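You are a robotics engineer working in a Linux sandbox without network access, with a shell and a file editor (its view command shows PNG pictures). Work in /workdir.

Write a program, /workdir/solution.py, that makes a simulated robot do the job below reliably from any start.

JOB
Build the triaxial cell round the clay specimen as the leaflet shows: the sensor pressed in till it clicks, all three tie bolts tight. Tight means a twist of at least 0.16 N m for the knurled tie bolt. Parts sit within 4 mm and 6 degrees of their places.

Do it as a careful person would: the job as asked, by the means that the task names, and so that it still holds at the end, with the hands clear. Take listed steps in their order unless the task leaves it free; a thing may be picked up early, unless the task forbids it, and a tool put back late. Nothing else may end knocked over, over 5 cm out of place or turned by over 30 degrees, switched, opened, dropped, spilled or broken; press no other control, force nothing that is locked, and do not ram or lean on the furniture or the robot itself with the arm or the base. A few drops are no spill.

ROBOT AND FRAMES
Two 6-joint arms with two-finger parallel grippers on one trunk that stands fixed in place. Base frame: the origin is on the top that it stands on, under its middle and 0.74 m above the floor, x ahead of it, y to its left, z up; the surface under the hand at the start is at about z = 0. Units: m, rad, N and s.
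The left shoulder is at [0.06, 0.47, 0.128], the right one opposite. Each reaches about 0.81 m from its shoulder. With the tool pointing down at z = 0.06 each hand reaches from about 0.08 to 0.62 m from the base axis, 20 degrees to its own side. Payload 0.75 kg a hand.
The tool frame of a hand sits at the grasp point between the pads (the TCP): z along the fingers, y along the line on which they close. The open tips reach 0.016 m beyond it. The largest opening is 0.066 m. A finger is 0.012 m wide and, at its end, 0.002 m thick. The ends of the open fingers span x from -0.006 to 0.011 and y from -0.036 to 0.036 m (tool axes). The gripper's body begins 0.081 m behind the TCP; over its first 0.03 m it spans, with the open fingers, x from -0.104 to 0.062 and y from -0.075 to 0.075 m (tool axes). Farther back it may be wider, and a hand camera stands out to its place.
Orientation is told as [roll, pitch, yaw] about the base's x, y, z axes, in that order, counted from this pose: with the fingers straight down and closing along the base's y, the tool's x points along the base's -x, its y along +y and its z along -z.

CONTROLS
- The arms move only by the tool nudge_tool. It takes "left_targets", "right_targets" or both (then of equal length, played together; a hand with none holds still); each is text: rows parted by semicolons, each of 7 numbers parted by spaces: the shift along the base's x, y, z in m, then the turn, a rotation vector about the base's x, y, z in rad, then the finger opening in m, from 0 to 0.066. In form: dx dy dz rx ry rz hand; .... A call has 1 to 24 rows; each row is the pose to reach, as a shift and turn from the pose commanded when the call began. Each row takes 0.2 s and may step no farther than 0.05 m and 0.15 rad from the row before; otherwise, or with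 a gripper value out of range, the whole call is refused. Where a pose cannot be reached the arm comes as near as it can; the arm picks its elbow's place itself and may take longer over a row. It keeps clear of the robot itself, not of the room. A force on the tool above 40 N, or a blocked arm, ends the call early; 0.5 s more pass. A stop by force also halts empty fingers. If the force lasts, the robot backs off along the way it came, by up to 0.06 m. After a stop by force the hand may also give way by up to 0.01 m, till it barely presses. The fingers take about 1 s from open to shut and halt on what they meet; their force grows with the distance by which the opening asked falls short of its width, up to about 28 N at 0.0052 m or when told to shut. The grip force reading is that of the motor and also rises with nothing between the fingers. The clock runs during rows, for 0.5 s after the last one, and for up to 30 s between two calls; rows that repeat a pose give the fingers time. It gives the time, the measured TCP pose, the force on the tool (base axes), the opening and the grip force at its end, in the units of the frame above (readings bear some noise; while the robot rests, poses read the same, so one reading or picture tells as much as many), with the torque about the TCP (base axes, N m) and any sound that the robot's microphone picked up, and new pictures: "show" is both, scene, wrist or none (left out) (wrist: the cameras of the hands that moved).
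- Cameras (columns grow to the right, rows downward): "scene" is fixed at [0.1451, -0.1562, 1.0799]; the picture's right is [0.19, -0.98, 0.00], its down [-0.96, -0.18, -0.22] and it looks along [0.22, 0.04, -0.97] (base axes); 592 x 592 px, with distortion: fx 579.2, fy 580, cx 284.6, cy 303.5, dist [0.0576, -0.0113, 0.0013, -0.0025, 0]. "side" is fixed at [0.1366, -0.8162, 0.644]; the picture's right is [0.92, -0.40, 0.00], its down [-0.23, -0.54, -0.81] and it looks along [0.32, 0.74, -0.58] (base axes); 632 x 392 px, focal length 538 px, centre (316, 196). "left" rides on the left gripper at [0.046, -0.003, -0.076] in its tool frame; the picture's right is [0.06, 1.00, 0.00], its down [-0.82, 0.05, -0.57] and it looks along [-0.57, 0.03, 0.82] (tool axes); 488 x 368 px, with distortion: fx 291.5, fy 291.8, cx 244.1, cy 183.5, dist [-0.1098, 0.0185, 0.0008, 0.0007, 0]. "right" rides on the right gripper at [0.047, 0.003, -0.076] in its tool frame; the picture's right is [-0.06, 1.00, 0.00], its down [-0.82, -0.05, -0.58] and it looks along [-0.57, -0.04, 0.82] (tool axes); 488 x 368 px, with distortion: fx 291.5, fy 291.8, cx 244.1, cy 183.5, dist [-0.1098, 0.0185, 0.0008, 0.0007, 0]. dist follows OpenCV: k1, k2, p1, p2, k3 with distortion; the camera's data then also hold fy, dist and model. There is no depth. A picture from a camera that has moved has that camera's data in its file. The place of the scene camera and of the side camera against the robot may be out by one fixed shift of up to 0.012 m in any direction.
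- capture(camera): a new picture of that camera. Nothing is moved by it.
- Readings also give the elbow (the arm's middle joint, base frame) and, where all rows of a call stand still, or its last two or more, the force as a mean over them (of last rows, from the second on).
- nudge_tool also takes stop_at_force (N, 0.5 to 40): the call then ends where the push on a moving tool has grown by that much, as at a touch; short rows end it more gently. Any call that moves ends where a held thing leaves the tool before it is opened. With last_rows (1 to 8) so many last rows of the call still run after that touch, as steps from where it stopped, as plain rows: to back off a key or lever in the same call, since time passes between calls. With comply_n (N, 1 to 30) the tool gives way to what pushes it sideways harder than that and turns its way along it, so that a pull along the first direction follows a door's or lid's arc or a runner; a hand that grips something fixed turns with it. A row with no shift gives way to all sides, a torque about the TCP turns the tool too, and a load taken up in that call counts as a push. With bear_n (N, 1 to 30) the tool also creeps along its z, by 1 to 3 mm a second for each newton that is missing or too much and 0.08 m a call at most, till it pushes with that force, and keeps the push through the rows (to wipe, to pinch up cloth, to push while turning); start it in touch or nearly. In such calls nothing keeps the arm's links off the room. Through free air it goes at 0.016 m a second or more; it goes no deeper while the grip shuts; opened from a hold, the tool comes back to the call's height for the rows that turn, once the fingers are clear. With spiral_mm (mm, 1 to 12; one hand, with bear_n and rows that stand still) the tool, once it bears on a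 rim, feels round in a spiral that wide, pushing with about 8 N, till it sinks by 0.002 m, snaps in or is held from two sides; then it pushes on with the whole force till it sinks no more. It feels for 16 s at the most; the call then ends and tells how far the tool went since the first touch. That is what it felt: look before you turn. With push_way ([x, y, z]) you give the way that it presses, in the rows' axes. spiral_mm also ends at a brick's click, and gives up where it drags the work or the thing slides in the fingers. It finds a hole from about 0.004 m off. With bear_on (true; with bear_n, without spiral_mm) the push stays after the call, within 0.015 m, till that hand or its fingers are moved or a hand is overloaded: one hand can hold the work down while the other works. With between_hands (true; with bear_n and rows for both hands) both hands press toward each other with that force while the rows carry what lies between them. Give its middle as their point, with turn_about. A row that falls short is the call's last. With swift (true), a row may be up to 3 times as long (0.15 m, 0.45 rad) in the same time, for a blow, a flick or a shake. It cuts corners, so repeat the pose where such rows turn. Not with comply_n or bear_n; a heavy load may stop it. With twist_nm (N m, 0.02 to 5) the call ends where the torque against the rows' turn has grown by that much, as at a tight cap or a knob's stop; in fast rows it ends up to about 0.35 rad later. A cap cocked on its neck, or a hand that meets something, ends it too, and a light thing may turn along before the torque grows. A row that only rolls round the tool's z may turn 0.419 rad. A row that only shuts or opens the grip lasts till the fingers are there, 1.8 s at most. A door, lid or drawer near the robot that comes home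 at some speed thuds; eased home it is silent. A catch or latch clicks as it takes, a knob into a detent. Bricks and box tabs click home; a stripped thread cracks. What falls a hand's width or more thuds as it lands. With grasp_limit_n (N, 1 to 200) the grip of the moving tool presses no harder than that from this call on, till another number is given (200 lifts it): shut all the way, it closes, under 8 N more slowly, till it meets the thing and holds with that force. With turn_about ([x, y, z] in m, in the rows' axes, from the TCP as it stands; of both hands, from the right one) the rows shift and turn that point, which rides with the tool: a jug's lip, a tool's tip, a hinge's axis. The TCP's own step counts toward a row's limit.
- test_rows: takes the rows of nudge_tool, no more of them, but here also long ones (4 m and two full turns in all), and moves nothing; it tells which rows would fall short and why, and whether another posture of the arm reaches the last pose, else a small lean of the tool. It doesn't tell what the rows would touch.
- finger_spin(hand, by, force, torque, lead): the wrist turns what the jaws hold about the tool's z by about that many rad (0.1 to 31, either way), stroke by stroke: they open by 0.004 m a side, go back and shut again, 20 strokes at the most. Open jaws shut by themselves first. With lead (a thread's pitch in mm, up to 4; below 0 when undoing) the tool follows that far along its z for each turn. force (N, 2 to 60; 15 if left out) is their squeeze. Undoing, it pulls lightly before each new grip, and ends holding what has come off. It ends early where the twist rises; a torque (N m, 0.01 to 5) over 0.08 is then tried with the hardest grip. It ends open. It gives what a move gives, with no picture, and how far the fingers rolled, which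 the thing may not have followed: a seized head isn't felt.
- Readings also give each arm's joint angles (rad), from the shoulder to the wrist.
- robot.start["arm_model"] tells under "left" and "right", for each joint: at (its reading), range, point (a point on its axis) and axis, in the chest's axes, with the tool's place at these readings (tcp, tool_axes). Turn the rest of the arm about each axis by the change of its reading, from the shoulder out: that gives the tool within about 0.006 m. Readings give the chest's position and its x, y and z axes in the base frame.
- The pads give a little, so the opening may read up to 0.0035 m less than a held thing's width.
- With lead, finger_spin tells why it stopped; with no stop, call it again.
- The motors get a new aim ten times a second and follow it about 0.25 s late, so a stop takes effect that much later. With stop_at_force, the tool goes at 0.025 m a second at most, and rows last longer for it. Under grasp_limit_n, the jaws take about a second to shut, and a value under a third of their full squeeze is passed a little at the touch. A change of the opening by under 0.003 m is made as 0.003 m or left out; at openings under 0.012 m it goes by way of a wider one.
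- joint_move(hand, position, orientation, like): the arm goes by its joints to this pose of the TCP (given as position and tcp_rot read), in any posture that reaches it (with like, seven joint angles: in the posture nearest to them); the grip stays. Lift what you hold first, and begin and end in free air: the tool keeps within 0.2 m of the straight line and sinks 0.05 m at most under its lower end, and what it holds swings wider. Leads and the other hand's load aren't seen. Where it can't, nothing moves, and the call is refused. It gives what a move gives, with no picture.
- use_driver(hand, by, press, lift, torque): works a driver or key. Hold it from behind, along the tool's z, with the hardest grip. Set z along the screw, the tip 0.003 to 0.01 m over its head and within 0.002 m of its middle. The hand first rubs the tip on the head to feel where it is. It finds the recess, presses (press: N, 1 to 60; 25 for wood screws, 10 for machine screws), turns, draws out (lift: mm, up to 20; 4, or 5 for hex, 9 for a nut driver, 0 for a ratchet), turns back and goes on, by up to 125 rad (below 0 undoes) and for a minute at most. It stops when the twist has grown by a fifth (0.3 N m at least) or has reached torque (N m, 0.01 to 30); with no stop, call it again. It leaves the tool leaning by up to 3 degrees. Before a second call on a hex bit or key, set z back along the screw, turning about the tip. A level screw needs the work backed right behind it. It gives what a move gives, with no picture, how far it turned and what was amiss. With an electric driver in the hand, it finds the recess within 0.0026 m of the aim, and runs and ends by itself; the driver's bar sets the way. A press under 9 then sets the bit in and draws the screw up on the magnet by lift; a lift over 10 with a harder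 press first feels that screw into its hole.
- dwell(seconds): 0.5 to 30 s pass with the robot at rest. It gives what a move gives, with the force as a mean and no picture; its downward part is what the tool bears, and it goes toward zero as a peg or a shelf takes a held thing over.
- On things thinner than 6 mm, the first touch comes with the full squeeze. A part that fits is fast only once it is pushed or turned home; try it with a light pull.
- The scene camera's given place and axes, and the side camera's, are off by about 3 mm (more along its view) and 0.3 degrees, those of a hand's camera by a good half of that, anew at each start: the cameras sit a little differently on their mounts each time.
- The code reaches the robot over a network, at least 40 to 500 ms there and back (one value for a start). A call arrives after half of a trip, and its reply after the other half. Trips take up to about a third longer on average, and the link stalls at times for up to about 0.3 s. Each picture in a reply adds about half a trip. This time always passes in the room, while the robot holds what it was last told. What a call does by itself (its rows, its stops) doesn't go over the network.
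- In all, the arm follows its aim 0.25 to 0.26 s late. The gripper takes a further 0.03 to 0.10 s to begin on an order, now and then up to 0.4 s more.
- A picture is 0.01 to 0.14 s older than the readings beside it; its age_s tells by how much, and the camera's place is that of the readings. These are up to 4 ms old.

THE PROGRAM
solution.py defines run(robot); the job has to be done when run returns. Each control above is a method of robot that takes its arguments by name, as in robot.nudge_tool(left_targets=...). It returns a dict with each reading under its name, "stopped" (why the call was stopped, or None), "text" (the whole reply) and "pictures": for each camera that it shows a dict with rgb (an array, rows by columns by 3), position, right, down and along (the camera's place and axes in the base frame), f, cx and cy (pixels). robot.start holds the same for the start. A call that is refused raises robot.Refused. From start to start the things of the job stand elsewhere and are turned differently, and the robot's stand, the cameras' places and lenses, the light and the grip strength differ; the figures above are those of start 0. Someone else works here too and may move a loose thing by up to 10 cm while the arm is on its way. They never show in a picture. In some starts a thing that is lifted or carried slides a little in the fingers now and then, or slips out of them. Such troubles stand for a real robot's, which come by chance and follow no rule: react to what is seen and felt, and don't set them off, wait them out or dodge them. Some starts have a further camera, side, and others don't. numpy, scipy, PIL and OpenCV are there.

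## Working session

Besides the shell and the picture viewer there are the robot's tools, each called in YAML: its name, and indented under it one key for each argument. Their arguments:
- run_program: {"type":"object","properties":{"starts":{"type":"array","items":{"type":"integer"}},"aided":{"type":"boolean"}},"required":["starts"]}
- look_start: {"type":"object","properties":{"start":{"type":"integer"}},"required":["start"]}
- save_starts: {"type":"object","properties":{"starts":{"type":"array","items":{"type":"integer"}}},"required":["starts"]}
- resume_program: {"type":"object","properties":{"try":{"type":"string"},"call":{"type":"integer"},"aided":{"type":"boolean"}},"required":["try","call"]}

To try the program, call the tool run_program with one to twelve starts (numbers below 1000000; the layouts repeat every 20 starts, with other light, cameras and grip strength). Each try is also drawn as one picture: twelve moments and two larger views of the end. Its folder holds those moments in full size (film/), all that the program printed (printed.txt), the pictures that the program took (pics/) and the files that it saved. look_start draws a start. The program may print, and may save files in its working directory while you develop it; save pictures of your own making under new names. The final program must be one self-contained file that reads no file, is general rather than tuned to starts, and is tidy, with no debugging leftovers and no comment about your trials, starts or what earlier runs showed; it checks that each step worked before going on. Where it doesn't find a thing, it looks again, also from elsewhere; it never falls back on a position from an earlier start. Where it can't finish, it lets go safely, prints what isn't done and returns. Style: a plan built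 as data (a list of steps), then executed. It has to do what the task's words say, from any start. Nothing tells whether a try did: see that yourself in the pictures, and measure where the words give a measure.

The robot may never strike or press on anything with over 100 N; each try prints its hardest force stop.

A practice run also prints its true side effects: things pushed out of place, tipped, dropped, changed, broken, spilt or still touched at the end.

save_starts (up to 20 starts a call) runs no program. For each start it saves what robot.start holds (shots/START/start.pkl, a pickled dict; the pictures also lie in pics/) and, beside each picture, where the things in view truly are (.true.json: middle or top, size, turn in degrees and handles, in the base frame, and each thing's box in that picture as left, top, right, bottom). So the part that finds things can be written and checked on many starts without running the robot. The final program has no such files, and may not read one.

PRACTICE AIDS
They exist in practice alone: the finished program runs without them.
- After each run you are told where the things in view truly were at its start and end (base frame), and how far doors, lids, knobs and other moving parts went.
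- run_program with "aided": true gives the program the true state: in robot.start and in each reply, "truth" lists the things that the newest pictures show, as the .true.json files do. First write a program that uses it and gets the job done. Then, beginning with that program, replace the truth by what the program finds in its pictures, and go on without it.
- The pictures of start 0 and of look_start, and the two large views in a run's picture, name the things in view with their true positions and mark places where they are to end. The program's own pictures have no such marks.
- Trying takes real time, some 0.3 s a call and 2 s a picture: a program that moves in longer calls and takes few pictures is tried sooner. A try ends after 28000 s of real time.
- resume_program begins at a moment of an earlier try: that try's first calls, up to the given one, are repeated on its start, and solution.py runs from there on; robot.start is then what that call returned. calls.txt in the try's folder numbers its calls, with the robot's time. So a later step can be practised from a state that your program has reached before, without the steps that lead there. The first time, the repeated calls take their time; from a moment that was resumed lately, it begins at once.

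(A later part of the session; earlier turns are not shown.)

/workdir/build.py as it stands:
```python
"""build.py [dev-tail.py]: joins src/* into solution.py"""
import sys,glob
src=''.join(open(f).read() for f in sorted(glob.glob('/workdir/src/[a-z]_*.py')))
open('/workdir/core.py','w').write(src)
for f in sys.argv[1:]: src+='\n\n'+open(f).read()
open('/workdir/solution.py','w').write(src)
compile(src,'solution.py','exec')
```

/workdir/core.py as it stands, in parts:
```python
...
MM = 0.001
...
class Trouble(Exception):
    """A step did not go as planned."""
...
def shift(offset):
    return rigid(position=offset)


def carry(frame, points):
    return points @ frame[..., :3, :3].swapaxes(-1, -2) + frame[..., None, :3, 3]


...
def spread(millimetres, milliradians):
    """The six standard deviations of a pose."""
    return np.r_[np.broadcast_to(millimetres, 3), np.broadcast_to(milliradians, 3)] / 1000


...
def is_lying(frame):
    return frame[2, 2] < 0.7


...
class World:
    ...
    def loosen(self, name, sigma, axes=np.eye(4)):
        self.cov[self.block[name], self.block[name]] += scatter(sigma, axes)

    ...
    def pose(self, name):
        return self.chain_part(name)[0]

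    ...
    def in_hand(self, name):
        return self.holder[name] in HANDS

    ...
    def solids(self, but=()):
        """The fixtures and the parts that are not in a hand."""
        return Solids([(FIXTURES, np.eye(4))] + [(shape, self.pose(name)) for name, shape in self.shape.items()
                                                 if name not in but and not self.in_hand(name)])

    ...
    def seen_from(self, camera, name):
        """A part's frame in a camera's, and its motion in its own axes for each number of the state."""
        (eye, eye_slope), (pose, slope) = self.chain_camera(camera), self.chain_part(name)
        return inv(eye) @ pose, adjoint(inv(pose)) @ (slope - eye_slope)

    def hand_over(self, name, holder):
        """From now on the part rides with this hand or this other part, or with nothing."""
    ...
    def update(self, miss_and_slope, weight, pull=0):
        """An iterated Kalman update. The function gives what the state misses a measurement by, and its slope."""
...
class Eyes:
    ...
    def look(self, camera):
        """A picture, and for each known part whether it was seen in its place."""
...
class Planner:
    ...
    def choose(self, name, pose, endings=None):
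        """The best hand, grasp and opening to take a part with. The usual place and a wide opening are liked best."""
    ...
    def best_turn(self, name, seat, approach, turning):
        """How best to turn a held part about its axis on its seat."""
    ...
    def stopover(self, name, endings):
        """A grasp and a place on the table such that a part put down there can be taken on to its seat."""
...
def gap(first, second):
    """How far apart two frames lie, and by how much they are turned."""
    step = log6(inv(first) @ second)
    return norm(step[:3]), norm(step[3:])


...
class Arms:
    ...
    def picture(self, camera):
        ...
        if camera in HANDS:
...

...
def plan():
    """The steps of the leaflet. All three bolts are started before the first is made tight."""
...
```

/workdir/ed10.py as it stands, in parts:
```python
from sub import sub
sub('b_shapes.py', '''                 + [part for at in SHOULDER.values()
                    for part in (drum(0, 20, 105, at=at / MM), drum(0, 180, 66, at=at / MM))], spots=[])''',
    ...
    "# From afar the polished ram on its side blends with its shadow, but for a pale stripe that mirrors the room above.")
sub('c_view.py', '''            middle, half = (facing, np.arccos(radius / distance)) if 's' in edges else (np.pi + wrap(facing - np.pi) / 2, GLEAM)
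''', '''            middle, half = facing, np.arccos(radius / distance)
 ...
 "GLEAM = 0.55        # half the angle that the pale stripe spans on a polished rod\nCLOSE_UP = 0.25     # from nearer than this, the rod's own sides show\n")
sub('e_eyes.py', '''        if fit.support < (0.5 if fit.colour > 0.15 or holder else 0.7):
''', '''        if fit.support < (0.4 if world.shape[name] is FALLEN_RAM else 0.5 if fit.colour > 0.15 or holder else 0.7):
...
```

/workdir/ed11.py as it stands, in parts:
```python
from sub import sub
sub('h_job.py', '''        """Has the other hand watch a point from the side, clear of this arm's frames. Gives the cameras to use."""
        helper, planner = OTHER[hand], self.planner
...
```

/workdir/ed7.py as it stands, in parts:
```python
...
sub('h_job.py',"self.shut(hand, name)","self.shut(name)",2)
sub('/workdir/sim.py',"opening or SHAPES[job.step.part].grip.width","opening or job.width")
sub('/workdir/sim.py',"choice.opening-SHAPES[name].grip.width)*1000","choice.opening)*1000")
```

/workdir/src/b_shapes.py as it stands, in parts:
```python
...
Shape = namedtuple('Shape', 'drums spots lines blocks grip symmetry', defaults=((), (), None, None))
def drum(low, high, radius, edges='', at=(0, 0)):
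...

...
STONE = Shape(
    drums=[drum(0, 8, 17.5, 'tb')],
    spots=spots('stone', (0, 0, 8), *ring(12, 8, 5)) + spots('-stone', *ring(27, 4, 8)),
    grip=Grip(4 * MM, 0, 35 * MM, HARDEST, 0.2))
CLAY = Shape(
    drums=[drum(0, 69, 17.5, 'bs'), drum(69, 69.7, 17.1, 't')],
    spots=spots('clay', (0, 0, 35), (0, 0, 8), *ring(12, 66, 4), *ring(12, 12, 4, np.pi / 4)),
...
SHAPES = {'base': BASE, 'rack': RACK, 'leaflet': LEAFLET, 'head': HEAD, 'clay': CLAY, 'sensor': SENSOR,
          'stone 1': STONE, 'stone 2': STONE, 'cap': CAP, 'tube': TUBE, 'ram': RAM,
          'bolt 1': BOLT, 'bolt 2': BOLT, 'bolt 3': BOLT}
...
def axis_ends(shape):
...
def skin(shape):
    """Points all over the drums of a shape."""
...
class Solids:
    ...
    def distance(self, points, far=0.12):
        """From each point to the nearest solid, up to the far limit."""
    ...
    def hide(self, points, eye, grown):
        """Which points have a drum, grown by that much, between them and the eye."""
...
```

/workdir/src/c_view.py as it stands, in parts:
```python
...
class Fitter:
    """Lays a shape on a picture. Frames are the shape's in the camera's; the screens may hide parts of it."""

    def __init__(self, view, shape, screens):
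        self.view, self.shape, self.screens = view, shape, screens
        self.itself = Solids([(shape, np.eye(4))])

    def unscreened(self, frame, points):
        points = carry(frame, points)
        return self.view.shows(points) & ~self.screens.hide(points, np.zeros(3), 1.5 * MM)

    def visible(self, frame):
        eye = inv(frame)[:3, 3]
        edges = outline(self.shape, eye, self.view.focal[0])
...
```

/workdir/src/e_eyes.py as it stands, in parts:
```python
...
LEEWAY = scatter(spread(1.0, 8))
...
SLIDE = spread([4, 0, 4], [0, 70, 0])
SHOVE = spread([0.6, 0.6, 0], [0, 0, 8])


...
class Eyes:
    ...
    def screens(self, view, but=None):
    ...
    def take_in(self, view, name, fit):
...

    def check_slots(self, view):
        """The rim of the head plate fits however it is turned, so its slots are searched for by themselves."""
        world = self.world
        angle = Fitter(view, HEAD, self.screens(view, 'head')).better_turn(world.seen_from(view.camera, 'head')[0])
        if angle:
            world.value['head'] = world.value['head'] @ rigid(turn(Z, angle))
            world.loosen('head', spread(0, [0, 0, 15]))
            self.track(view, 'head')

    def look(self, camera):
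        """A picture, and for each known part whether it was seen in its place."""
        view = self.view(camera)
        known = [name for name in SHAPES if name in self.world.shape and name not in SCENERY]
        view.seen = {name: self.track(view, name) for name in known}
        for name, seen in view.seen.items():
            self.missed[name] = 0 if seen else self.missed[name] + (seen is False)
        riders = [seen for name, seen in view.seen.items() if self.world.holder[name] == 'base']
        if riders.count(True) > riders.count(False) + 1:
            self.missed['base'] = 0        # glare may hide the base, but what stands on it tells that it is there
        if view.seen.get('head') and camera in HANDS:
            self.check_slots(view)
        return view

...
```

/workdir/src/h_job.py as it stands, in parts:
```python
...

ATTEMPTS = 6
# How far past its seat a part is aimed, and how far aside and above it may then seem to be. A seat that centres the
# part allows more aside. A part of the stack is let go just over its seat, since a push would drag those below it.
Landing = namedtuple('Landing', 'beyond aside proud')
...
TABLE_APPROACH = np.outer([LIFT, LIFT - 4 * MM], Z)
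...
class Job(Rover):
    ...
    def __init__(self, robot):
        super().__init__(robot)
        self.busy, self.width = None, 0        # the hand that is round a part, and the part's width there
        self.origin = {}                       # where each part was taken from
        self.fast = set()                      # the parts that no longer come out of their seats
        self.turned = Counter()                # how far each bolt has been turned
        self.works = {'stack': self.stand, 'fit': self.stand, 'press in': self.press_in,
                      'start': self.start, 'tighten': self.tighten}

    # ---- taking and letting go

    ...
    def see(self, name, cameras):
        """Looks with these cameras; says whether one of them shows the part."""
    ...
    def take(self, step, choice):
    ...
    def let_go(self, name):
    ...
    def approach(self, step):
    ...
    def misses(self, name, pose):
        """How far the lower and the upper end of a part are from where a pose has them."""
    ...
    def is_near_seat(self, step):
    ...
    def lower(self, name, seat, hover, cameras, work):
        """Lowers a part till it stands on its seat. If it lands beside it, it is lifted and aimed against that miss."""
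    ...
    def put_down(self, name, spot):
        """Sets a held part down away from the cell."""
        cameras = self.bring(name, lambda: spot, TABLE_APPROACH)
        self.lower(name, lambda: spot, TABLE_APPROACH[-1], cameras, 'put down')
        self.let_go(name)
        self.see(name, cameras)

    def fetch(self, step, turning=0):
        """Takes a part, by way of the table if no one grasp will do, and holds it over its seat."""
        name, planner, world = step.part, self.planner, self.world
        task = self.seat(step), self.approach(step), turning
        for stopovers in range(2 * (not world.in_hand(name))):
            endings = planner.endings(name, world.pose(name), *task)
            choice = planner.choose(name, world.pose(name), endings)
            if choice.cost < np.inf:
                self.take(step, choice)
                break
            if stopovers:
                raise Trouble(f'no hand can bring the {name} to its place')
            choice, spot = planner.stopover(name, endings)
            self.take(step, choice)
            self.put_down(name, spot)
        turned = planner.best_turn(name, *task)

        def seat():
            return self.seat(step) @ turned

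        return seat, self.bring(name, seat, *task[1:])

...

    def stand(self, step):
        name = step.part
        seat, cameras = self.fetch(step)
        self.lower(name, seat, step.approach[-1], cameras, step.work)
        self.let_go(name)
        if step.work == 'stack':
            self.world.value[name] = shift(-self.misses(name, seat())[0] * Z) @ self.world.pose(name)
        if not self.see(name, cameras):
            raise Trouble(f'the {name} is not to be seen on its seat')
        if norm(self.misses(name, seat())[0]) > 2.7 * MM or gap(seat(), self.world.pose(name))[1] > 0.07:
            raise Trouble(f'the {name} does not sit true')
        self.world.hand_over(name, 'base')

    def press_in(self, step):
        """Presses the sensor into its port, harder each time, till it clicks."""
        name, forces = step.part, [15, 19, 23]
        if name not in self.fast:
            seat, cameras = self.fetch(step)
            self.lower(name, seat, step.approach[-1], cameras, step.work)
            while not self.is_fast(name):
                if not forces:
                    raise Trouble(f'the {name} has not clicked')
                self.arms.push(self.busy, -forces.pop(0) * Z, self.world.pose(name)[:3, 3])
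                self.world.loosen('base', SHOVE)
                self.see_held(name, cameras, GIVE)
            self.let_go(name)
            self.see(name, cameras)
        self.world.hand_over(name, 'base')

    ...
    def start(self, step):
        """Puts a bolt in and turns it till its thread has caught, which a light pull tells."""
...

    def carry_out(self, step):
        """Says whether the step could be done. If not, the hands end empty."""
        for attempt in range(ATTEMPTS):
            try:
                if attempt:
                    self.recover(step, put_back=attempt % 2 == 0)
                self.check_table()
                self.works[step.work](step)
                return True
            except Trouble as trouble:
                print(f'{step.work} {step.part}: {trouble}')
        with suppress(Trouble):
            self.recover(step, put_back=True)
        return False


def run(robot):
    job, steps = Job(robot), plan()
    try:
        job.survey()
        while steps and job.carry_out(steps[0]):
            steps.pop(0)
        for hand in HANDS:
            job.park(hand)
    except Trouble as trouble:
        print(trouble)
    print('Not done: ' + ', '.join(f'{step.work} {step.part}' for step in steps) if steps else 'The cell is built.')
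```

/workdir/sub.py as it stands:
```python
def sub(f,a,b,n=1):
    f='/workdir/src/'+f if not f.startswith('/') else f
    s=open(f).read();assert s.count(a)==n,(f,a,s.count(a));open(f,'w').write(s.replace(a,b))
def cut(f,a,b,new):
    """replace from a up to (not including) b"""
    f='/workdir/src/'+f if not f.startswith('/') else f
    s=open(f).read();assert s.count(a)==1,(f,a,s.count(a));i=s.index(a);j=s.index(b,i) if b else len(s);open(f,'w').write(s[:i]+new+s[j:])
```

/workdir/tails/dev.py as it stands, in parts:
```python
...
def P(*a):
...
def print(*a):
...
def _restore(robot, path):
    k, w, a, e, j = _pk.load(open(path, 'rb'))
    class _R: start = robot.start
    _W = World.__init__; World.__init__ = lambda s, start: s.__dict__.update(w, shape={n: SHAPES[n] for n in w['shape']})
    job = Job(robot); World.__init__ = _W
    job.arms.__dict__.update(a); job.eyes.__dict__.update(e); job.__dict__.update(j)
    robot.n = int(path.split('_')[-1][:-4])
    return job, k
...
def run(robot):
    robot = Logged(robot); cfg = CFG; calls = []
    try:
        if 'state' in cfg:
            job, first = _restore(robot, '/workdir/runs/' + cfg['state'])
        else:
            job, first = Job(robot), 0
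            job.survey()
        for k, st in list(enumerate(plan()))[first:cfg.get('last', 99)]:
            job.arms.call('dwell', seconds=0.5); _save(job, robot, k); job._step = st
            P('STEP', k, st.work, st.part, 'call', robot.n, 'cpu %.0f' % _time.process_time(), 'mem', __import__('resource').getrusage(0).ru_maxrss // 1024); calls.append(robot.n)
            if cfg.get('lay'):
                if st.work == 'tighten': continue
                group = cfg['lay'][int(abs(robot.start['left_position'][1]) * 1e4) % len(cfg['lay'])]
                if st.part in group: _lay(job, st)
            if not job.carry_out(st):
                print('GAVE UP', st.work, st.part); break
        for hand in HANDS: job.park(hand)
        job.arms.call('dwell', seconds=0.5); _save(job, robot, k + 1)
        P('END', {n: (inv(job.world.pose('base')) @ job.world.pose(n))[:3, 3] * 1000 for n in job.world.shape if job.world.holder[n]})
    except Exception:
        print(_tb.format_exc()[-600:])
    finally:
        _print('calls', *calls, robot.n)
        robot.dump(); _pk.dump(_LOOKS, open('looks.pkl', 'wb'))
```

```bash
cd /workdir && python3 - <<'E'
from sub import *
sub('b_shapes.py',"""CLAY = Shape(
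""","""COVERED_STONE = STONE._replace(drums=[drum(0, 8, 17.5, 'bs')])
CLAY = Shape(
""")
sub('c_view.py','''    """Lays a shape on a picture. Frames are the shape's in the camera's; the screens may hide parts of it."""

    def __init__(self, view, shape, screens):
        self.view, self.shape, self.screens = view, shape, screens
''','''    """Lays a shape on a picture. Frames are the shape's in the camera's; the screens, grown a little, may hide it."""

    def __init__(self, view, shape, screens, grown=1.5 * MM):
        self.view, self.shape, self.screens, self.grown = view, shape, screens, grown
''')
sub('c_view.py',"~self.screens.hide(points, np.zeros(3), 1.5 * MM)","~self.screens.hide(points, np.zeros(3), self.grown)")
sub('e_eyes.py','''SHOVE = spread([0.6, 0.6, 0], [0, 0, 8])
''','''# How a part that stands may be moved by the work on it or on top of it.
SHOVE = spread([0.6, 0.6, 0], [0, 0, 8])
DRAG = spread([1.8, 1.8, 0], 0)
''')
sub('e_eyes.py','''    def check_slots(self, view):''','''    def track_covered(self, view, name):
        """Refines a stone that has a part on top. Only a flat view shows its sides and its lower rim."""
        guess, slope = self.world.seen_from(view.camera, name)
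        eye = inv(guess)[:3, 3]
        if eye[2] < 0.66 * norm(eye):
            fitter = Fitter(view, COVERED_STONE, self.screens(view, name), -2.5 * MM)
            fit = fitter.fit(guess, slope @ self.world.cov @ slope.T + LEEWAY / 10)
            if fit and fit.support > 0.72:
                self.take_in(view, name, fit)

    def check_slots(self, view):''')
sub('e_eyes.py','''        self.missed[name] = 0
        return any(''','''        if is_lying(pose) and self.world.solids([name]).distance(carry(pose, skin(SHAPES[name]))).min() < 3 * MM:
            for end in axis_ends(SHAPES[name]):        # it may be propped up on what it touches
                self.world.loosen(name, spread(0, [0, 110, 0]), shift(end))
        self.missed[name] = 0
        return any(''')
sub('h_job.py','''ATTEMPTS = 6
''','''ATTEMPTS = 6
OFF_SEAT = 2.7 * MM
''')
sub('h_job.py','''        self.turned = Counter()                # how far each bolt has been turned
        self.works = {'stack': self.stand, 'fit': self.stand, 'press in': self.press_in,
                      'start': self.start, 'tighten': self.tighten}
''','''        self.turned = Counter()                # how far each bolt has been turned
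        self.stacked, self.rebuilt = [], 0     # the steps whose parts are on the stack; how often it was taken down
        self.works = {'stack': self.stack, 'take off': self.take_off, 'fit': self.fit, 'press in': self.press_in,
                      'start': self.start, 'tighten': self.tighten}
''')
sub('h_job.py','''        """Sets a held part down away from the cell."""
''','''        """Sets a held part down away from the cell."""
        with suppress(Trouble):
            spot = spot @ self.planner.best_turn(name, spot, TABLE_APPROACH, 0)
''')
sub('h_job.py','''    def fetch(self, step, turning=0):''','''    def move_aside(self, step, turning=0):
        """Moves a part to a free place on the table from which it can be taken to its seat."""
        name = step.part
        endings = self.planner.endings(name, self.world.pose(name), self.seat(step), self.approach(step), turning)
        choice, spot = self.planner.stopover(name, endings)
        self.take(step, choice)
        self.put_down(name, spot)

    def fetch(self, step, turning=0):''')
sub('h_job.py','''            endings = planner.endings(name, world.pose(name), *task)
            choice = planner.choose(name, world.pose(name), endings)
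''','''            choice = planner.choose(name, world.pose(name), planner.endings(name, world.pose(name), *task))
''')
sub('h_job.py','''            choice, spot = planner.stopover(name, endings)
            self.take(step, choice)
            self.put_down(name, spot)
        turned''','''            self.move_aside(step, turning)
        turned''')
cut('h_job.py','    def stand(self, step):','    def press_in(self, step):','''    def fit(self, step):
        """Stands a part on its seat. Gives the cameras that watch it there."""
        name, world = step.part, self.world
        seat, cameras = self.fetch(step)
        self.lower(name, seat, step.approach[-1], cameras, step.work)
        self.let_go(name)
        if step.work == 'stack':
            world.value[name] = shift(-self.misses(name, seat())[0] * Z) @ world.pose(name)
            for below in self.stacked:
                world.loosen(below.part, DRAG)
        if not self.see(name, cameras):
            raise Trouble(f'the {name} is not to be seen on its seat')
        if norm(self.misses(name, seat())[0]) > OFF_SEAT or gap(seat(), world.pose(name))[1] > 0.07:
            raise Trouble(f'the {name} does not sit true')
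        world.hand_over(name, 'base')
        return cameras

    def stack(self, step):
        """Puts a part on the stack, and looks whether the stones below it have kept their places."""
        view = self.eyes.view(self.fit(step)[-1])
        for below in self.stacked:
            if SHAPES[below.part] is STONE:
                self.eyes.track_covered(view, below.part)
        self.stacked.append(step)

    def take_off(self, step):
        """Clears a part off the stack, to get at one below it."""
        if self.world.in_hand(step.part):
            self.put_down(step.part, self.origin[step.part])
        elif self.is_near_seat(step):
            self.move_aside(step)

''')
sub('h_job.py','''    def carry_out(self, step):''','''    def repairs(self):
        """If a part of the stack has been dragged off its seat, the steps that take it down to there and rebuild it."""
        for k, step in enumerate(self.stacked):
            if norm(self.misses(step.part, self.seat(step))[0, :2]) > OFF_SEAT + 0.2 * MM * self.rebuilt:
                print(f'the {step.part} has been dragged off its seat')
                self.stacked, again, self.rebuilt = self.stacked[:k], self.stacked[k:], self.rebuilt + 1
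                for later in again:
                    self.world.hand_over(later.part, None)
                return [later._replace(work='take off') for later in again[:0:-1]] + again
        return []

    def carry_out(self, step):''')
sub('h_job.py','''        while steps and job.carry_out(steps[0]):
            steps.pop(0)
''','''        while steps and job.rebuilt <= ATTEMPTS and job.carry_out(steps[0]):
            steps[:1] = job.repairs() if steps[0].work == 'stack' else []
''')
E
awk 'length>120{print FILENAME": "FNR}' src/*.py; python3 build.py; cat sim.py | head -80
```

```text
"""offline kinematic run of the whole plan: sim.py layouts..."""
from dv import *
import sys,types
def fake(i,verbose=False):
    st=pickle.load(open(f'shots/{i}/start.pkl','rb'));job=Job(types.SimpleNamespace(start=st));w,arms=job.world,job.arms
    TP=true_poses(truth(i));job.miss=[n for n in SHAPES if n not in TP];job.out=[];job.rows=0;job.lowest=9
    for n,M in TP.items(): w.add(n,SHAPES[n],M,spread(.01,.01))
    def drive(hand,readings,free=True):
        job.rows+=len(readings)+7;job.lowest=min(job.lowest,readings[:,2].min()-STRETCHED)
        if arms.jaws[hand]: w.opening[hand]=arms.jaws[hand]
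        if job.step.work=='start' and job.pull: job.pull=False;return
        ob=job.planner.balls(OTHER[hand]);mb=job.planner.balls(hand,w.tools_at(hand,readings));d=(cdist(mb[0],ob[0])-mb[1][:,None]-ob[1]).min()*1000
        if d<24: job.out.append('NEAR%.0f'%d)
        w.angles[hand]=readings[-1]
    arms.drive=drive;job.pull=False
    c=arms.circle
    def circle(hand,axis,grasp,angle,*a,**k):
        if angle<0 and job.turned[job.step.part]==0: job.out.append('arc%.1f'%-angle)
        r=c(hand,axis,grasp,angle,*a,**k);job.pull=angle<0 and job.step.work=='start'
        if angle<0 and job.step.work=='tighten':
            v=w.value[job.step.part].copy();v[2,3]=max(v[2,3]+angle*THREAD_LEAD,job.step.seat[2,3]);w.value[job.step.part]=v;job.rows+=25
        return r
    arms.circle=circle
    def grip(hand,opening,**k):
        arms.jaws[hand]=opening;w.opening[hand]=opening or job.width
    arms.grip=grip
    def push(hand,f,p): arms.heard='snap'
    arms.push=push
    job.eyes.look=lambda cam:types.SimpleNamespace(seen={n:True for n in SHAPES})
    r=job.reach_for
    def reach(name,choice):
        job.out.append('%s%.1f/o%.0f/t%.0f'%(choice.hand[0].upper(),choice.cost,(choice.opening)*1000,np.degrees(to_polar(choice.hand,w.pose(name)@choice.grasp)[4])));r(name,choice)
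    job.reach_for=reach
    l=job.lend_eye
    def lend(*a):
        r=l(*a)
        if len(r)<2: job.out.append('NOEYE')
        return r
    job.lend_eye=lend
    rt=job.planner.route
    def route(hand,goal,margin=WAY_MARGIN):
        if margin<WAY_MARGIN: job.out.append('NARROW')
        return rt(hand,goal,margin)
    job.planner.route=route
    return job
if __name__=='__main__':
  for i in map(int,sys.argv[1:]):
    job=fake(i);t=time.time();job.step=plan()[0]
    for h in HANDS: job.park(h)
    for s in plan()[:int(os.environ.get('N',99))]:
        job.step=s;job.out.append('|'+s.part[:2])
        if s.part in job.miss:
            job.world.add(s.part,SHAPES[s.part],(job.world.value['head'] if s.on=='head' else np.eye(4))@s.seat,spread(.01,.01),'base');job.out.append('?');continue
        try: job.works[s.work](s)
        except Trouble as e:
            job.out.append('TROUBLE '+str(e));break
    else:
        for h in HANDS: job.park(h)
    print(i,'cpu%.0f rows%.0fs bend%.2f'%(time.time()-t,job.rows*.2,job.lowest),' '.join(job.out),flush=True)
```

```bash
cd /workdir && python3 - <<'E'
from sub import *
sub('h_job.py','''                    self.world.hand_over(later.part, None)
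''','''                    self.world.loosen(later.part, DRAG)
''')
sub('h_job.py','view = self.eyes.view(self.fit(step)[-1])','view = self.eyes.look(self.fit(step)[-1])')
sub('/workdir/tails/dev.py','''            if not job.carry_out(st):
                print('GAVE UP', st.work, st.part); break
''','''            todo = [st]; force = cfg.get('force', {}).get(st.part)
            if force and int(abs(robot.start['left_position'][1]) * 1e4) % 2 != (st.part == 'cap'): force = None
            while todo:
                job._step = todo[0]
                if todo[0] is not st or len(todo) > 1: P('SUB', todo[0].work, todo[0].part, robot.n)
                if not job.carry_out(todo[0]): break
                if todo[0].work == 'stack':
                    P('STACK', *[(s.part, job.misses(s.part, job.seat(s))[0] * 1000) for s in job.stacked])
                    if force:
                        off = job.world.value[force][:3, 3] * (X + Y); job.world.value[force] = shift(2.9 * MM * off / norm(off) - off) @ job.world.value[force]; force = None
                todo[:1] = job.repairs() if todo[0].work == 'stack' else []
            if todo:
                print('GAVE UP', st.work, st.part); break
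''')
sub('/workdir/sim.py',"    r=job.reach_for\n","    job.eyes.track_covered=lambda *a:None\n    r=job.reach_for\n")
E
python3 build.py && N=6 python3 sim.py 0 4 7 && ./mk "dict(cap=1800,last=6,force={'clay':'stone 1','cap':'stone 2'})"
```

```text
0 cpu17 rows251s bend0.38 |se R1.7/o45/t-30 |st R1.4/o57/t7 |cl L2.0/o57/t45 |st R1.2/o57/t15 |ca L3.8/o57/t45 |tu R1.5/o66/t38
4 cpu17 rows225s bend0.60 |se R2.0/o45/t-22 |st R1.6/o57/t15 |cl L0.9/o57/t30 |st R1.4/o57/t-0 |ca R2.0/o57/t-22 |tu R1.0/o66/t22
7 cpu18 rows219s bend0.64 |se L2.0/o45/t37 |st L1.3/o57/t15 |cl L0.4/o57/t15 |st R1.4/o57/t15 |ca L2.3/o57/t-38 |tu L1.2/o66/t30
```

run_program:
  starts: [702,704,524,721,726,727,731,735]
  aided: false

```text
start 702: the program ran to its end; ended at 264 s after 128 calls; force stops 0; side effects: none; picture: runs/036_start702/film.png
truly, at the start (base frame, m): triaxial cell base middle [0.414, -0.072, 0.021], turned -78.0 degrees; porous stone middle [0.149, -0.066, 0.004], turned -172.0 degrees; clay specimen middle [0.239, -0.109, 0.035], turned 3.0 degrees; porous stone middle [0.216, -0.043, 0.004], turned -22.0 degrees; loading cap middle [0.195, 0.157, 0.008], turned -55.0 degrees; clear tube middle [0.49, 0.122, 0.066], turned -17.0 degrees; head plate middle [0.526, 0.261, 0.018], turned 19.0 degrees; loading ram middle [0.587, -0.403, 0.038], turned 66.0 degrees; pressure sensor middle [0.18, -0.259, 0.012], turned 114.0 degrees; knurled tie bolt middle [0.444, -0.305, 0.095], turned -89.0 degrees; knurled tie bolt middle [0.446, -0.385, 0.095], turned -89.0 degrees; knurled tie bolt middle [0.448, -0.465, 0.095], turned -89.0 degrees; bolt rack middle [0.404, -0.386, 0.024], turned -89.0 degrees; leaflet middle [0.682, -0.096, 0.133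], turned -89.0 degrees
truly, at the end (base frame, m): triaxial cell base middle [0.414, -0.072, 0.021], turned -78.0 degrees; porous stone middle [0.44, -0.067, 0.046], turned 169.0 degrees; clay specimen middle [0.239, -0.109, 0.035], turned 3.0 degrees; porous stone middle [0.216, -0.043, 0.004], turned -22.0 degrees; loading cap middle [0.195, 0.157, 0.008], turned -55.0 degrees; clear tube middle [0.49, 0.122, 0.066], turned -17.0 degrees; head plate middle [0.526, 0.261, 0.018], turned 19.0 degrees; loading ram middle [0.587, -0.403, 0.038], turned 66.0 degrees; pressure sensor middle [0.333, -0.09, 0.054], turned 171.0 degrees; knurled tie bolt middle [0.444, -0.305, 0.095], turned -89.0 degrees; knurled tie bolt middle [0.446, -0.385, 0.095], turned -89.0 degrees; knurled tie bolt middle [0.448, -0.465, 0.095], turned -89.0 degrees; leaflet middle [0.682, -0.096, 0.133], turned -89.0 degrees; bolt rack middle [0.404, -0.386, 0.024], turned -89.0 degrees
^^^^^^^
              {a: b for a, b in job.eyes.__dict__.items() if a not in ('arms', 'world', '_before')}, {a: b for a, b in job.__dict__.items() if a not in ('arms', 'world', 'eyes', 'planner', 'works', '_step')}), open(f'state_{robot.n}.pkl', 'wb'))
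              ^^^^^^^^^^^^^^^^^^^^^^^^^^^^^^^^^^^^^^^^^^^^^^^^^^^^^^^^^^^^^^^^^^^^^^^^^^^^^^^^^^^^^^^^^^^^^^^^^^^^^^^^^^^^^^^^^^^^^^^^^^^^^^^^^^^^^^^^^^^^^^^^^^^^^^^^^^^^^^^^^^^^^^^^^^^^^^^^^^^^^^^^^^^^^^^^^^^^^^^^^^^^^^^^^^^^^^^^^^^^^^^^^^^^^^^
_pickle.PicklingError: Can't pickle <class '<run_path>.Step'>: import of module '<run_path>' failed

calls 48 93 128

start 704: the program ran to its end; ended at 230 s after 113 calls; force stops 0; side effects: none; picture: runs/036_start704/film.png
truly, at the start (base frame, m): triaxial cell base middle [0.333, -0.1, 0.021], turned -90.0 degrees; porous stone middle [0.485, -0.045, 0.004], turned 171.0 degrees; clay specimen middle [0.487, 0.211, 0.035], turned -140.0 degrees; porous stone middle [0.111, -0.004, 0.004], turned 155.0 degrees; loading cap middle [0.219, 0.071, 0.008], turned 123.0 degrees; clear tube middle [0.294, 0.083, 0.066], turned 171.0 degrees; head plate middle [0.251, 0.27, 0.018], turned -73.0 degrees; loading ram middle [0.489, -0.138, 0.038], turned -169.0 degrees; pressure sensor middle [0.171, -0.155, 0.012], turned 163.0 degrees; knurled tie bolt middle [0.361, -0.317, 0.095], turned -103.0 degrees; knurled tie bolt middle [0.343, -0.395, 0.095], turned -103.0 degrees; knurled tie bolt middle [0.324, -0.473, 0.095], turned -103.0 degrees; bolt rack middle [0.302, -0.386, 0.024], turned -103.0 degrees; leaflet middle [0.654, -0.075, 0.133], turned -92.0 degrees
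truly, at the end (base frame, m): triaxial cell base middle [0.333, -0.1, 0.021], turned -90.0 degrees; porous stone middle [0.485, -0.045, 0.004], turned 171.0 degrees; clay specimen middle [0.487, 0.211, 0.035], turned -140.0 degrees; porous stone middle [0.36, -0.099, 0.046], turned 174.0 degrees; loading cap middle [0.219, 0.071, 0.008], turned 123.0 degrees; clear tube middle [0.294, 0.083, 0.066], turned 171.0 degrees; head plate middle [0.251, 0.27, 0.018], turned -73.0 degrees; loading ram middle [0.489, -0.138, 0.038], turned -169.0 degrees; pressure sensor middle [0.25, -0.1, 0.054], turned 110.0 degrees; knurled tie bolt middle [0.361, -0.317, 0.095], turned -103.0 degrees; knurled tie bolt middle [0.343, -0.395, 0.095], turned -103.0 degrees; knurled tie bolt middle [0.324, -0.473, 0.095], turned -103.0 degrees; leaflet middle [0.654, -0.075, 0.133], turned -92.0 degrees; bolt rack middle [0.302, -0.386, 0.024], turned -103.0 degrees
^^^^^^^
              {a: b for a, b in job.eyes.__dict__.items() if a not in ('arms', 'world', '_before')}, {a: b for a, b in job.__dict__.items() if a not in ('arms', 'world', 'eyes', 'planner', 'works', '_step')}), open(f'state_{robot.n}.pkl', 'wb'))
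              ^^^^^^^^^^^^^^^^^^^^^^^^^^^^^^^^^^^^^^^^^^^^^^^^^^^^^^^^^^^^^^^^^^^^^^^^^^^^^^^^^^^^^^^^^^^^^^^^^^^^^^^^^^^^^^^^^^^^^^^^^^^^^^^^^^^^^^^^^^^^^^^^^^^^^^^^^^^^^^^^^^^^^^^^^^^^^^^^^^^^^^^^^^^^^^^^^^^^^^^^^^^^^^^^^^^^^^^^^^^^^^^^^^^^^^^
_pickle.PicklingError: Can't pickle <class '<run_path>.Step'>: import of module '<run_path>' failed

calls 46 80 113

start 524: the program ran to its end; ended at 277 s after 117 calls; force stops 0; side effects: none; picture: runs/036_start524/film.png
truly, at the start (base frame, m): triaxial cell base middle [0.333, -0.1, 0.021], turned -90.0 degrees; porous stone middle [0.485, -0.045, 0.004], turned 171.0 degrees; clay specimen middle [0.487, 0.211, 0.035], turned -140.0 degrees; porous stone middle [0.111, -0.004, 0.004], turned 155.0 degrees; loading cap middle [0.219, 0.071, 0.008], turned 123.0 degrees; clear tube middle [0.294, 0.083, 0.066], turned 171.0 degrees; head plate middle [0.251, 0.27, 0.018], turned -73.0 degrees; loading ram middle [0.489, -0.138, 0.038], turned -169.0 degrees; pressure sensor middle [0.171, -0.155, 0.012], turned 163.0 degrees; knurled tie bolt middle [0.361, -0.317, 0.095], turned -103.0 degrees; knurled tie bolt middle [0.343, -0.395, 0.095], turned -103.0 degrees; knurled tie bolt middle [0.324, -0.473, 0.095], turned -103.0 degrees; bolt rack middle [0.302, -0.386, 0.024], turned -103.0 degrees; leaflet middle [0.654, -0.075, 0.133], turned -92.0 degrees
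truly, at the end (base frame, m): triaxial cell base middle [0.333, -0.1, 0.021], turned -90.0 degrees; porous stone middle [0.485, -0.045, 0.004], turned 171.0 degrees; clay specimen middle [0.487, 0.211, 0.035], turned -140.0 degrees; porous stone middle [0.36, -0.1, 0.046], turned 176.0 degrees; loading cap middle [0.219, 0.071, 0.008], turned 123.0 degrees; clear tube middle [0.294, 0.083, 0.066], turned 171.0 degrees; head plate middle [0.251, 0.27, 0.018], turned -73.0 degrees; loading ram middle [0.489, -0.138, 0.038], turned -169.0 degrees; pressure sensor middle [0.25, -0.1, 0.054], turned 110.0 degrees; knurled tie bolt middle [0.361, -0.317, 0.095], turned -103.0 degrees; knurled tie bolt middle [0.343, -0.395, 0.095], turned -103.0 degrees; knurled tie bolt middle [0.324, -0.473, 0.095], turned -103.0 degrees; leaflet middle [0.654, -0.075, 0.133], turned -92.0 degrees; bolt rack middle [0.302, -0.386, 0.024], turned -103.0 degrees
^^^^^^^
              {a: b for a, b in job.eyes.__dict__.items() if a not in ('arms', 'world', '_before')}, {a: b for a, b in job.__dict__.items() if a not in ('arms', 'world', 'eyes', 'planner', 'works', '_step')}), open(f'state_{robot.n}.pkl', 'wb'))
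              ^^^^^^^^^^^^^^^^^^^^^^^^^^^^^^^^^^^^^^^^^^^^^^^^^^^^^^^^^^^^^^^^^^^^^^^^^^^^^^^^^^^^^^^^^^^^^^^^^^^^^^^^^^^^^^^^^^^^^^^^^^^^^^^^^^^^^^^^^^^^^^^^^^^^^^^^^^^^^^^^^^^^^^^^^^^^^^^^^^^^^^^^^^^^^^^^^^^^^^^^^^^^^^^^^^^^^^^^^^^^^^^^^^^^^^^
_pickle.PicklingError: Can't pickle <class '<run_path>.Step'>: import of module '<run_path>' failed

calls 46 81 117

start 721: the program ran to its end; ended at 318 s after 162 calls; force stops 0; side effects: none; picture: runs/036_start721/film.png
truly, at the start (base frame, m): triaxial cell base middle [0.36, -0.037, 0.021], turned -84.0 degrees; porous stone middle [0.554, 0.004, 0.004], turned 177.0 degrees; clay specimen middle [0.1, 0.067, 0.035], turned 108.0 degrees; porous stone middle [0.491, 0.138, 0.004], turned -120.0 degrees; loading cap middle [0.162, 0.081, 0.008], turned 22.0 degrees; clear tube middle [0.12, 0.163, 0.066], turned -161.0 degrees; head plate middle [0.352, 0.355, 0.018], turned 100.0 degrees; loading ram middle [0.521, -0.058, 0.038], turned 174.0 degrees; pressure sensor middle [0.581, -0.353, 0.012], turned 134.0 degrees; knurled tie bolt middle [0.461, -0.29, 0.095], turned -117.0 degrees; knurled tie bolt middle [0.424, -0.361, 0.095], turned -117.0 degrees; knurled tie bolt middle [0.387, -0.432, 0.095], turned -117.0 degrees; bolt rack middle [0.387, -0.342, 0.024], turned -117.0 degrees
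truly, at the end (base frame, m): triaxial cell base middle [0.36, -0.037, 0.021], turned -84.0 degrees; porous stone middle [0.554, 0.004, 0.004], turned 177.0 degrees; clay specimen middle [0.1, 0.067, 0.035], turned 108.0 degrees; porous stone middle [0.387, -0.035, 0.046], turned -132.0 degrees; loading cap middle [0.162, 0.081, 0.008], turned 22.0 degrees; clear tube middle [0.12, 0.163, 0.066], turned -161.0 degrees; head plate middle [0.352, 0.355, 0.018], turned 100.0 degrees; loading ram middle [0.521, -0.058, 0.038], turned 174.0 degrees; pressure sensor middle [0.277, -0.047, 0.054], turned 129.0 degrees; knurled tie bolt middle [0.461, -0.29, 0.095], turned -117.0 degrees; knurled tie bolt middle [0.424, -0.361, 0.095], turned -117.0 degrees; knurled tie bolt middle [0.387, -0.432, 0.095], turned -117.0 degrees; bolt rack middle [0.387, -0.342, 0.024], turned -117.0 degrees; leaflet middle [0.716, -0.025, 0.133], turned -90.0 degrees
^^^^^^^
              {a: b for a, b in job.eyes.__dict__.items() if a not in ('arms', 'world', '_before')}, {a: b for a, b in job.__dict__.items() if a not in ('arms', 'world', 'eyes', 'planner', 'works', '_step')}), open(f'state_{robot.n}.pkl', 'wb'))
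              ^^^^^^^^^^^^^^^^^^^^^^^^^^^^^^^^^^^^^^^^^^^^^^^^^^^^^^^^^^^^^^^^^^^^^^^^^^^^^^^^^^^^^^^^^^^^^^^^^^^^^^^^^^^^^^^^^^^^^^^^^^^^^^^^^^^^^^^^^^^^^^^^^^^^^^^^^^^^^^^^^^^^^^^^^^^^^^^^^^^^^^^^^^^^^^^^^^^^^^^^^^^^^^^^^^^^^^^^^^^^^^^^^^^^^^^
_pickle.PicklingError: Can't pickle <class '<run_path>.Step'>: import of module '<run_path>' failed

calls 48 129 162

start 726: the program ran to its end; ended at 350 s after 153 calls; force stops 0; side effects: none; picture: runs/036_start726/film.png
truly, at the start (base frame, m): triaxial cell base middle [0.474, -0.037, 0.021], turned 4.0 degrees; porous stone middle [0.306, -0.075, 0.004], turned 31.0 degrees; clay specimen middle [0.284, 0.164, 0.035], turned 159.0 degrees; porous stone middle [0.444, 0.157, 0.004], turned -60.0 degrees; loading cap middle [0.514, 0.124, 0.008], turned 84.0 degrees; clear tube middle [0.268, 0.021, 0.066], turned 123.0 degrees; head plate middle [0.458, 0.358, 0.018], turned -13.0 degrees; loading ram middle [0.496, -0.329, 0.038], turned -137.0 degrees; pressure sensor middle [0.473, -0.268, 0.012], turned -133.0 degrees; knurled tie bolt middle [0.388, -0.253, 0.095], turned -113.0 degrees; knurled tie bolt middle [0.357, -0.327, 0.095], turned -113.0 degrees; knurled tie bolt middle [0.326, -0.401, 0.095], turned -113.0 degrees; bolt rack middle [0.319, -0.311, 0.024], turned -113.0 degrees
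truly, at the end (base frame, m): triaxial cell base middle [0.474, -0.037, 0.021], turned 4.0 degrees; porous stone middle [0.472, -0.01, 0.046], turned 26.0 degrees; clay specimen middle [0.284, 0.164, 0.035], turned 159.0 degrees; porous stone middle [0.444, 0.157, 0.004], turned -60.0 degrees; loading cap middle [0.514, 0.124, 0.008], turned 84.0 degrees; clear tube middle [0.268, 0.021, 0.066], turned 123.0 degrees; head plate middle [0.458, 0.358, 0.018], turned -13.0 degrees; loading ram middle [0.496, -0.329, 0.038], turned -137.0 degrees; pressure sensor middle [0.48, -0.12, 0.054], turned 73.0 degrees; knurled tie bolt middle [0.388, -0.253, 0.095], turned -113.0 degrees; knurled tie bolt middle [0.357, -0.327, 0.095], turned -113.0 degrees; knurled tie bolt middle [0.326, -0.401, 0.095], turned -113.0 degrees; leaflet middle [0.725, -0.017, 0.133], turned -93.0 degrees; bolt rack middle [0.319, -0.311, 0.024], turned -113.0 degrees
^^^^^^^
              {a: b for a, b in job.eyes.__dict__.items() if a not in ('arms', 'world', '_before')}, {a: b for a, b in job.__dict__.items() if a not in ('arms', 'world', 'eyes', 'planner', 'works', '_step')}), open(f'state_{robot.n}.pkl', 'wb'))
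              ^^^^^^^^^^^^^^^^^^^^^^^^^^^^^^^^^^^^^^^^^^^^^^^^^^^^^^^^^^^^^^^^^^^^^^^^^^^^^^^^^^^^^^^^^^^^^^^^^^^^^^^^^^^^^^^^^^^^^^^^^^^^^^^^^^^^^^^^^^^^^^^^^^^^^^^^^^^^^^^^^^^^^^^^^^^^^^^^^^^^^^^^^^^^^^^^^^^^^^^^^^^^^^^^^^^^^^^^^^^^^^^^^^^^^^^
_pickle.PicklingError: Can't pickle <class '<run_path>.Step'>: import of module '<run_path>' failed

calls 46 121 153

start 727: the program ran to its end; ended at 265 s after 118 calls; force stops 0; side effects: none; picture: runs/036_start727/film.png
truly, at the start (base frame, m): triaxial cell base middle [0.322, -0.016, 0.021], turned -110.0 degrees; porous stone middle [0.036, 0.111, 0.004], turned 17.0 degrees; clay specimen middle [0.113, 0.25, 0.035], turned -114.0 degrees; porous stone middle [0.106, 0.047, 0.004], turned -5.0 degrees; loading cap middle [0.178, 0.403, 0.008], turned 105.0 degrees; clear tube middle [0.452, 0.176, 0.066], turned -71.0 degrees; head plate middle [0.281, 0.202, 0.018], turned 78.0 degrees; loading ram middle [0.241, -0.251, 0.038], turned 115.0 degrees; pressure sensor middle [0.5, -0.036, 0.012], turned -154.0 degrees; knurled tie bolt middle [0.483, -0.21, 0.095], turned -89.0 degrees; knurled tie bolt middle [0.484, -0.29, 0.095], turned -89.0 degrees; knurled tie bolt middle [0.485, -0.37, 0.095], turned -89.0 degrees; bolt rack middle [0.443, -0.291, 0.024], turned -89.0 degrees; leaflet middle [0.659, 0.006, 0.133], turned -94.0 degrees
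truly, at the end (base frame, m): triaxial cell base middle [0.322, -0.016, 0.021], turned -110.0 degrees; porous stone middle [0.036, 0.111, 0.004], turned 17.0 degrees; clay specimen middle [0.113, 0.25, 0.035], turned -114.0 degrees; porous stone middle [0.347, -0.026, 0.046], turned 36.0 degrees; loading cap middle [0.178, 0.403, 0.008], turned 105.0 degrees; clear tube middle [0.452, 0.176, 0.066], turned -71.0 degrees; head plate middle [0.281, 0.202, 0.018], turned 78.0 degrees; loading ram middle [0.241, -0.251, 0.038], turned 115.0 degrees; pressure sensor middle [0.244, 0.013, 0.054], turned -30.0 degrees; knurled tie bolt middle [0.483, -0.21, 0.095], turned -89.0 degrees; knurled tie bolt middle [0.484, -0.29, 0.095], turned -89.0 degrees; knurled tie bolt middle [0.485, -0.37, 0.095], turned -89.0 degrees; bolt rack middle [0.443, -0.291, 0.024], turned -89.0 degrees; leaflet middle [0.659, 0.006, 0.133], turned -94.0 degrees
^^^^^^^
              {a: b for a, b in job.eyes.__dict__.items() if a not in ('arms', 'world', '_before')}, {a: b for a, b in job.__dict__.items() if a not in ('arms', 'world', 'eyes', 'planner', 'works', '_step')}), open(f'state_{robot.n}.pkl', 'wb'))
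              ^^^^^^^^^^^^^^^^^^^^^^^^^^^^^^^^^^^^^^^^^^^^^^^^^^^^^^^^^^^^^^^^^^^^^^^^^^^^^^^^^^^^^^^^^^^^^^^^^^^^^^^^^^^^^^^^^^^^^^^^^^^^^^^^^^^^^^^^^^^^^^^^^^^^^^^^^^^^^^^^^^^^^^^^^^^^^^^^^^^^^^^^^^^^^^^^^^^^^^^^^^^^^^^^^^^^^^^^^^^^^^^^^^^^^^^
_pickle.PicklingError: Can't pickle <class '<run_path>.Step'>: import of module '<run_path>' failed

calls 46 82 118

start 731: the program ran to its end; ended at 355 s after 146 calls; force stops 0; side effects: none; picture: runs/036_start731/film.png
truly, at the start (base frame, m): triaxial cell base middle [0.297, -0.092, 0.021], turned -84.0 degrees; porous stone middle [0.143, 0.042, 0.004], turned 175.0 degrees; clay specimen middle [0.493, 0.058, 0.035], turned 3.0 degrees; porous stone middle [0.34, 0.307, 0.004], turned 124.0 degrees; loading cap middle [0.23, 0.177, 0.008], turned 30.0 degrees; clear tube middle [0.475, 0.133, 0.066], turned 7.0 degrees; head plate middle [0.449, 0.271, 0.018], turned 82.0 degrees; loading ram middle [0.441, -0.143, 0.038], turned 10.0 degrees; pressure sensor middle [0.483, -0.401, 0.012], turned -63.0 degrees; knurled tie bolt middle [0.37, -0.306, 0.095], turned -101.0 degrees; knurled tie bolt middle [0.354, -0.385, 0.095], turned -101.0 degrees; knurled tie bolt middle [0.339, -0.463, 0.095], turned -101.0 degrees; bolt rack middle [0.314, -0.377, 0.024], turned -101.0 degrees; leaflet middle [0.652, -0.194, 0.133], turned -86.0 degrees
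truly, at the end (base frame, m): triaxial cell base middle [0.297, -0.092, 0.021], turned -84.0 degrees; porous stone middle [0.143, 0.042, 0.004], turned 175.0 degrees; clay specimen middle [0.493, 0.058, 0.035], turned 3.0 degrees; porous stone middle [0.323, -0.089, 0.046], turned 51.0 degrees; loading cap middle [0.23, 0.177, 0.008], turned 30.0 degrees; clear tube middle [0.475, 0.133, 0.066], turned 7.0 degrees; head plate middle [0.449, 0.271, 0.018], turned 82.0 degrees; loading ram middle [0.441, -0.143, 0.038], turned 10.0 degrees; pressure sensor middle [0.214, -0.101, 0.054], turned 100.0 degrees; knurled tie bolt middle [0.37, -0.306, 0.095], turned -101.0 degrees; knurled tie bolt middle [0.354, -0.385, 0.095], turned -101.0 degrees; knurled tie bolt middle [0.339, -0.463, 0.095], turned -101.0 degrees; bolt rack middle [0.314, -0.377, 0.024], turned -101.0 degrees; leaflet middle [0.652, -0.194, 0.133], turned -86.0 degrees
^^^^^^^
              {a: b for a, b in job.eyes.__dict__.items() if a not in ('arms', 'world', '_before')}, {a: b for a, b in job.__dict__.items() if a not in ('arms', 'world', 'eyes', 'planner', 'works', '_step')}), open(f'state_{robot.n}.pkl', 'wb'))
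              ^^^^^^^^^^^^^^^^^^^^^^^^^^^^^^^^^^^^^^^^^^^^^^^^^^^^^^^^^^^^^^^^^^^^^^^^^^^^^^^^^^^^^^^^^^^^^^^^^^^^^^^^^^^^^^^^^^^^^^^^^^^^^^^^^^^^^^^^^^^^^^^^^^^^^^^^^^^^^^^^^^^^^^^^^^^^^^^^^^^^^^^^^^^^^^^^^^^^^^^^^^^^^^^^^^^^^^^^^^^^^^^^^^^^^^^
_pickle.PicklingError: Can't pickle <class '<run_path>.Step'>: import of module '<run_path>' failed

calls 48 112 146

start 735: the program ran to its end; ended at 257 s after 127 calls; force stops 0; side effects: none; picture: runs/036_start735/film.png
truly, at the start (base frame, m): triaxial cell base middle [0.201, -0.012, 0.021], turned -82.0 degrees; porous stone middle [0.356, -0.074, 0.004], turned -177.0 degrees; clay specimen middle [0.391, 0.254, 0.035], turned -67.0 degrees; porous stone middle [0.335, 0.4, 0.004], turned -77.0 degrees; loading cap middle [0.427, 0.318, 0.008], turned 151.0 degrees; clear tube middle [0.474, -0.128, 0.066], turned 138.0 degrees; head plate middle [0.495, 0.11, 0.018], turned 165.0 degrees; loading ram middle [0.549, -0.123, 0.038], turned 3.0 degrees; pressure sensor middle [0.351, -0.26, 0.012], turned -124.0 degrees; knurled tie bolt middle [0.506, -0.246, 0.095], turned -90.0 degrees; knurled tie bolt middle [0.505, -0.326, 0.095], turned -90.0 degrees; knurled tie bolt middle [0.505, -0.406, 0.095], turned -90.0 degrees
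truly, at the end (base frame, m): triaxial cell base middle [0.201, -0.012, 0.021], turned -82.0 degrees; porous stone middle [0.227, -0.008, 0.046], turned -129.0 degrees; clay specimen middle [0.391, 0.254, 0.035], turned -67.0 degrees; porous stone middle [0.335, 0.4, 0.004], turned -77.0 degrees; loading cap middle [0.427, 0.318, 0.008], turned 151.0 degrees; clear tube middle [0.474, -0.128, 0.066], turned 138.0 degrees; head plate middle [0.495, 0.11, 0.018], turned 165.0 degrees; loading ram middle [0.549, -0.123, 0.038], turned 3.0 degrees; pressure sensor middle [0.119, -0.024, 0.054], turned -155.0 degrees; knurled tie bolt middle [0.506, -0.246, 0.095], turned -90.0 degrees; knurled tie bolt middle [0.505, -0.326, 0.095], turned -90.0 degrees; knurled tie bolt middle [0.505, -0.406, 0.095], turned -90.0 degrees; bolt rack middle [0.464, -0.326, 0.024], turned -90.0 degrees; leaflet middle [0.71, -0.011, 0.133], turned -88.0 degrees
^^^^^^^
              {a: b for a, b in job.eyes.__dict__.items() if a not in ('arms', 'world', '_before')}, {a: b for a, b in job.__dict__.items() if a not in ('arms', 'world', 'eyes', 'planner', 'works', '_step')}), open(f'state_{robot.n}.pkl', 'wb'))
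              ^^^^^^^^^^^^^^^^^^^^^^^^^^^^^^^^^^^^^^^^^^^^^^^^^^^^^^^^^^^^^^^^^^^^^^^^^^^^^^^^^^^^^^^^^^^^^^^^^^^^^^^^^^^^^^^^^^^^^^^^^^^^^^^^^^^^^^^^^^^^^^^^^^^^^^^^^^^^^^^^^^^^^^^^^^^^^^^^^^^^^^^^^^^^^^^^^^^^^^^^^^^^^^^^^^^^^^^^^^^^^^^^^^^^^^^
_pickle.PicklingError: Can't pickle <class '<run_path>.Step'>: import of module '<run_path>' failed

calls 47 89 127
```

```bash
cd /workdir && python3 - <<'E'
from sub import *
sub('/workdir/tails/dev.py',"{a: b for a, b in job.__dict__.items() if a not in ('arms', 'world', 'eyes', 'planner', 'works', '_step')})","{a: [s.part for s in b] if a == 'stacked' else b for a, b in job.__dict__.items() if a not in ('arms', 'world', 'eyes', 'planner', 'works', '_step')})")
sub('/workdir/tails/dev.py',"job.__dict__.update(j)\n","job.__dict__.update(j); job.stacked = [s for s in plan() if s.part in j.get('stacked', [])]\n")
sub('/workdir/tails/dev.py',"print(_tb.format_exc()[-600:])","print(_tb.format_exc()[-250:]); P(_tb.format_exc())")
E
./mk "dict(cap=1800,last=6,force={'clay':'stone 1','cap':'stone 2'})"
```

```text
(no output)
```

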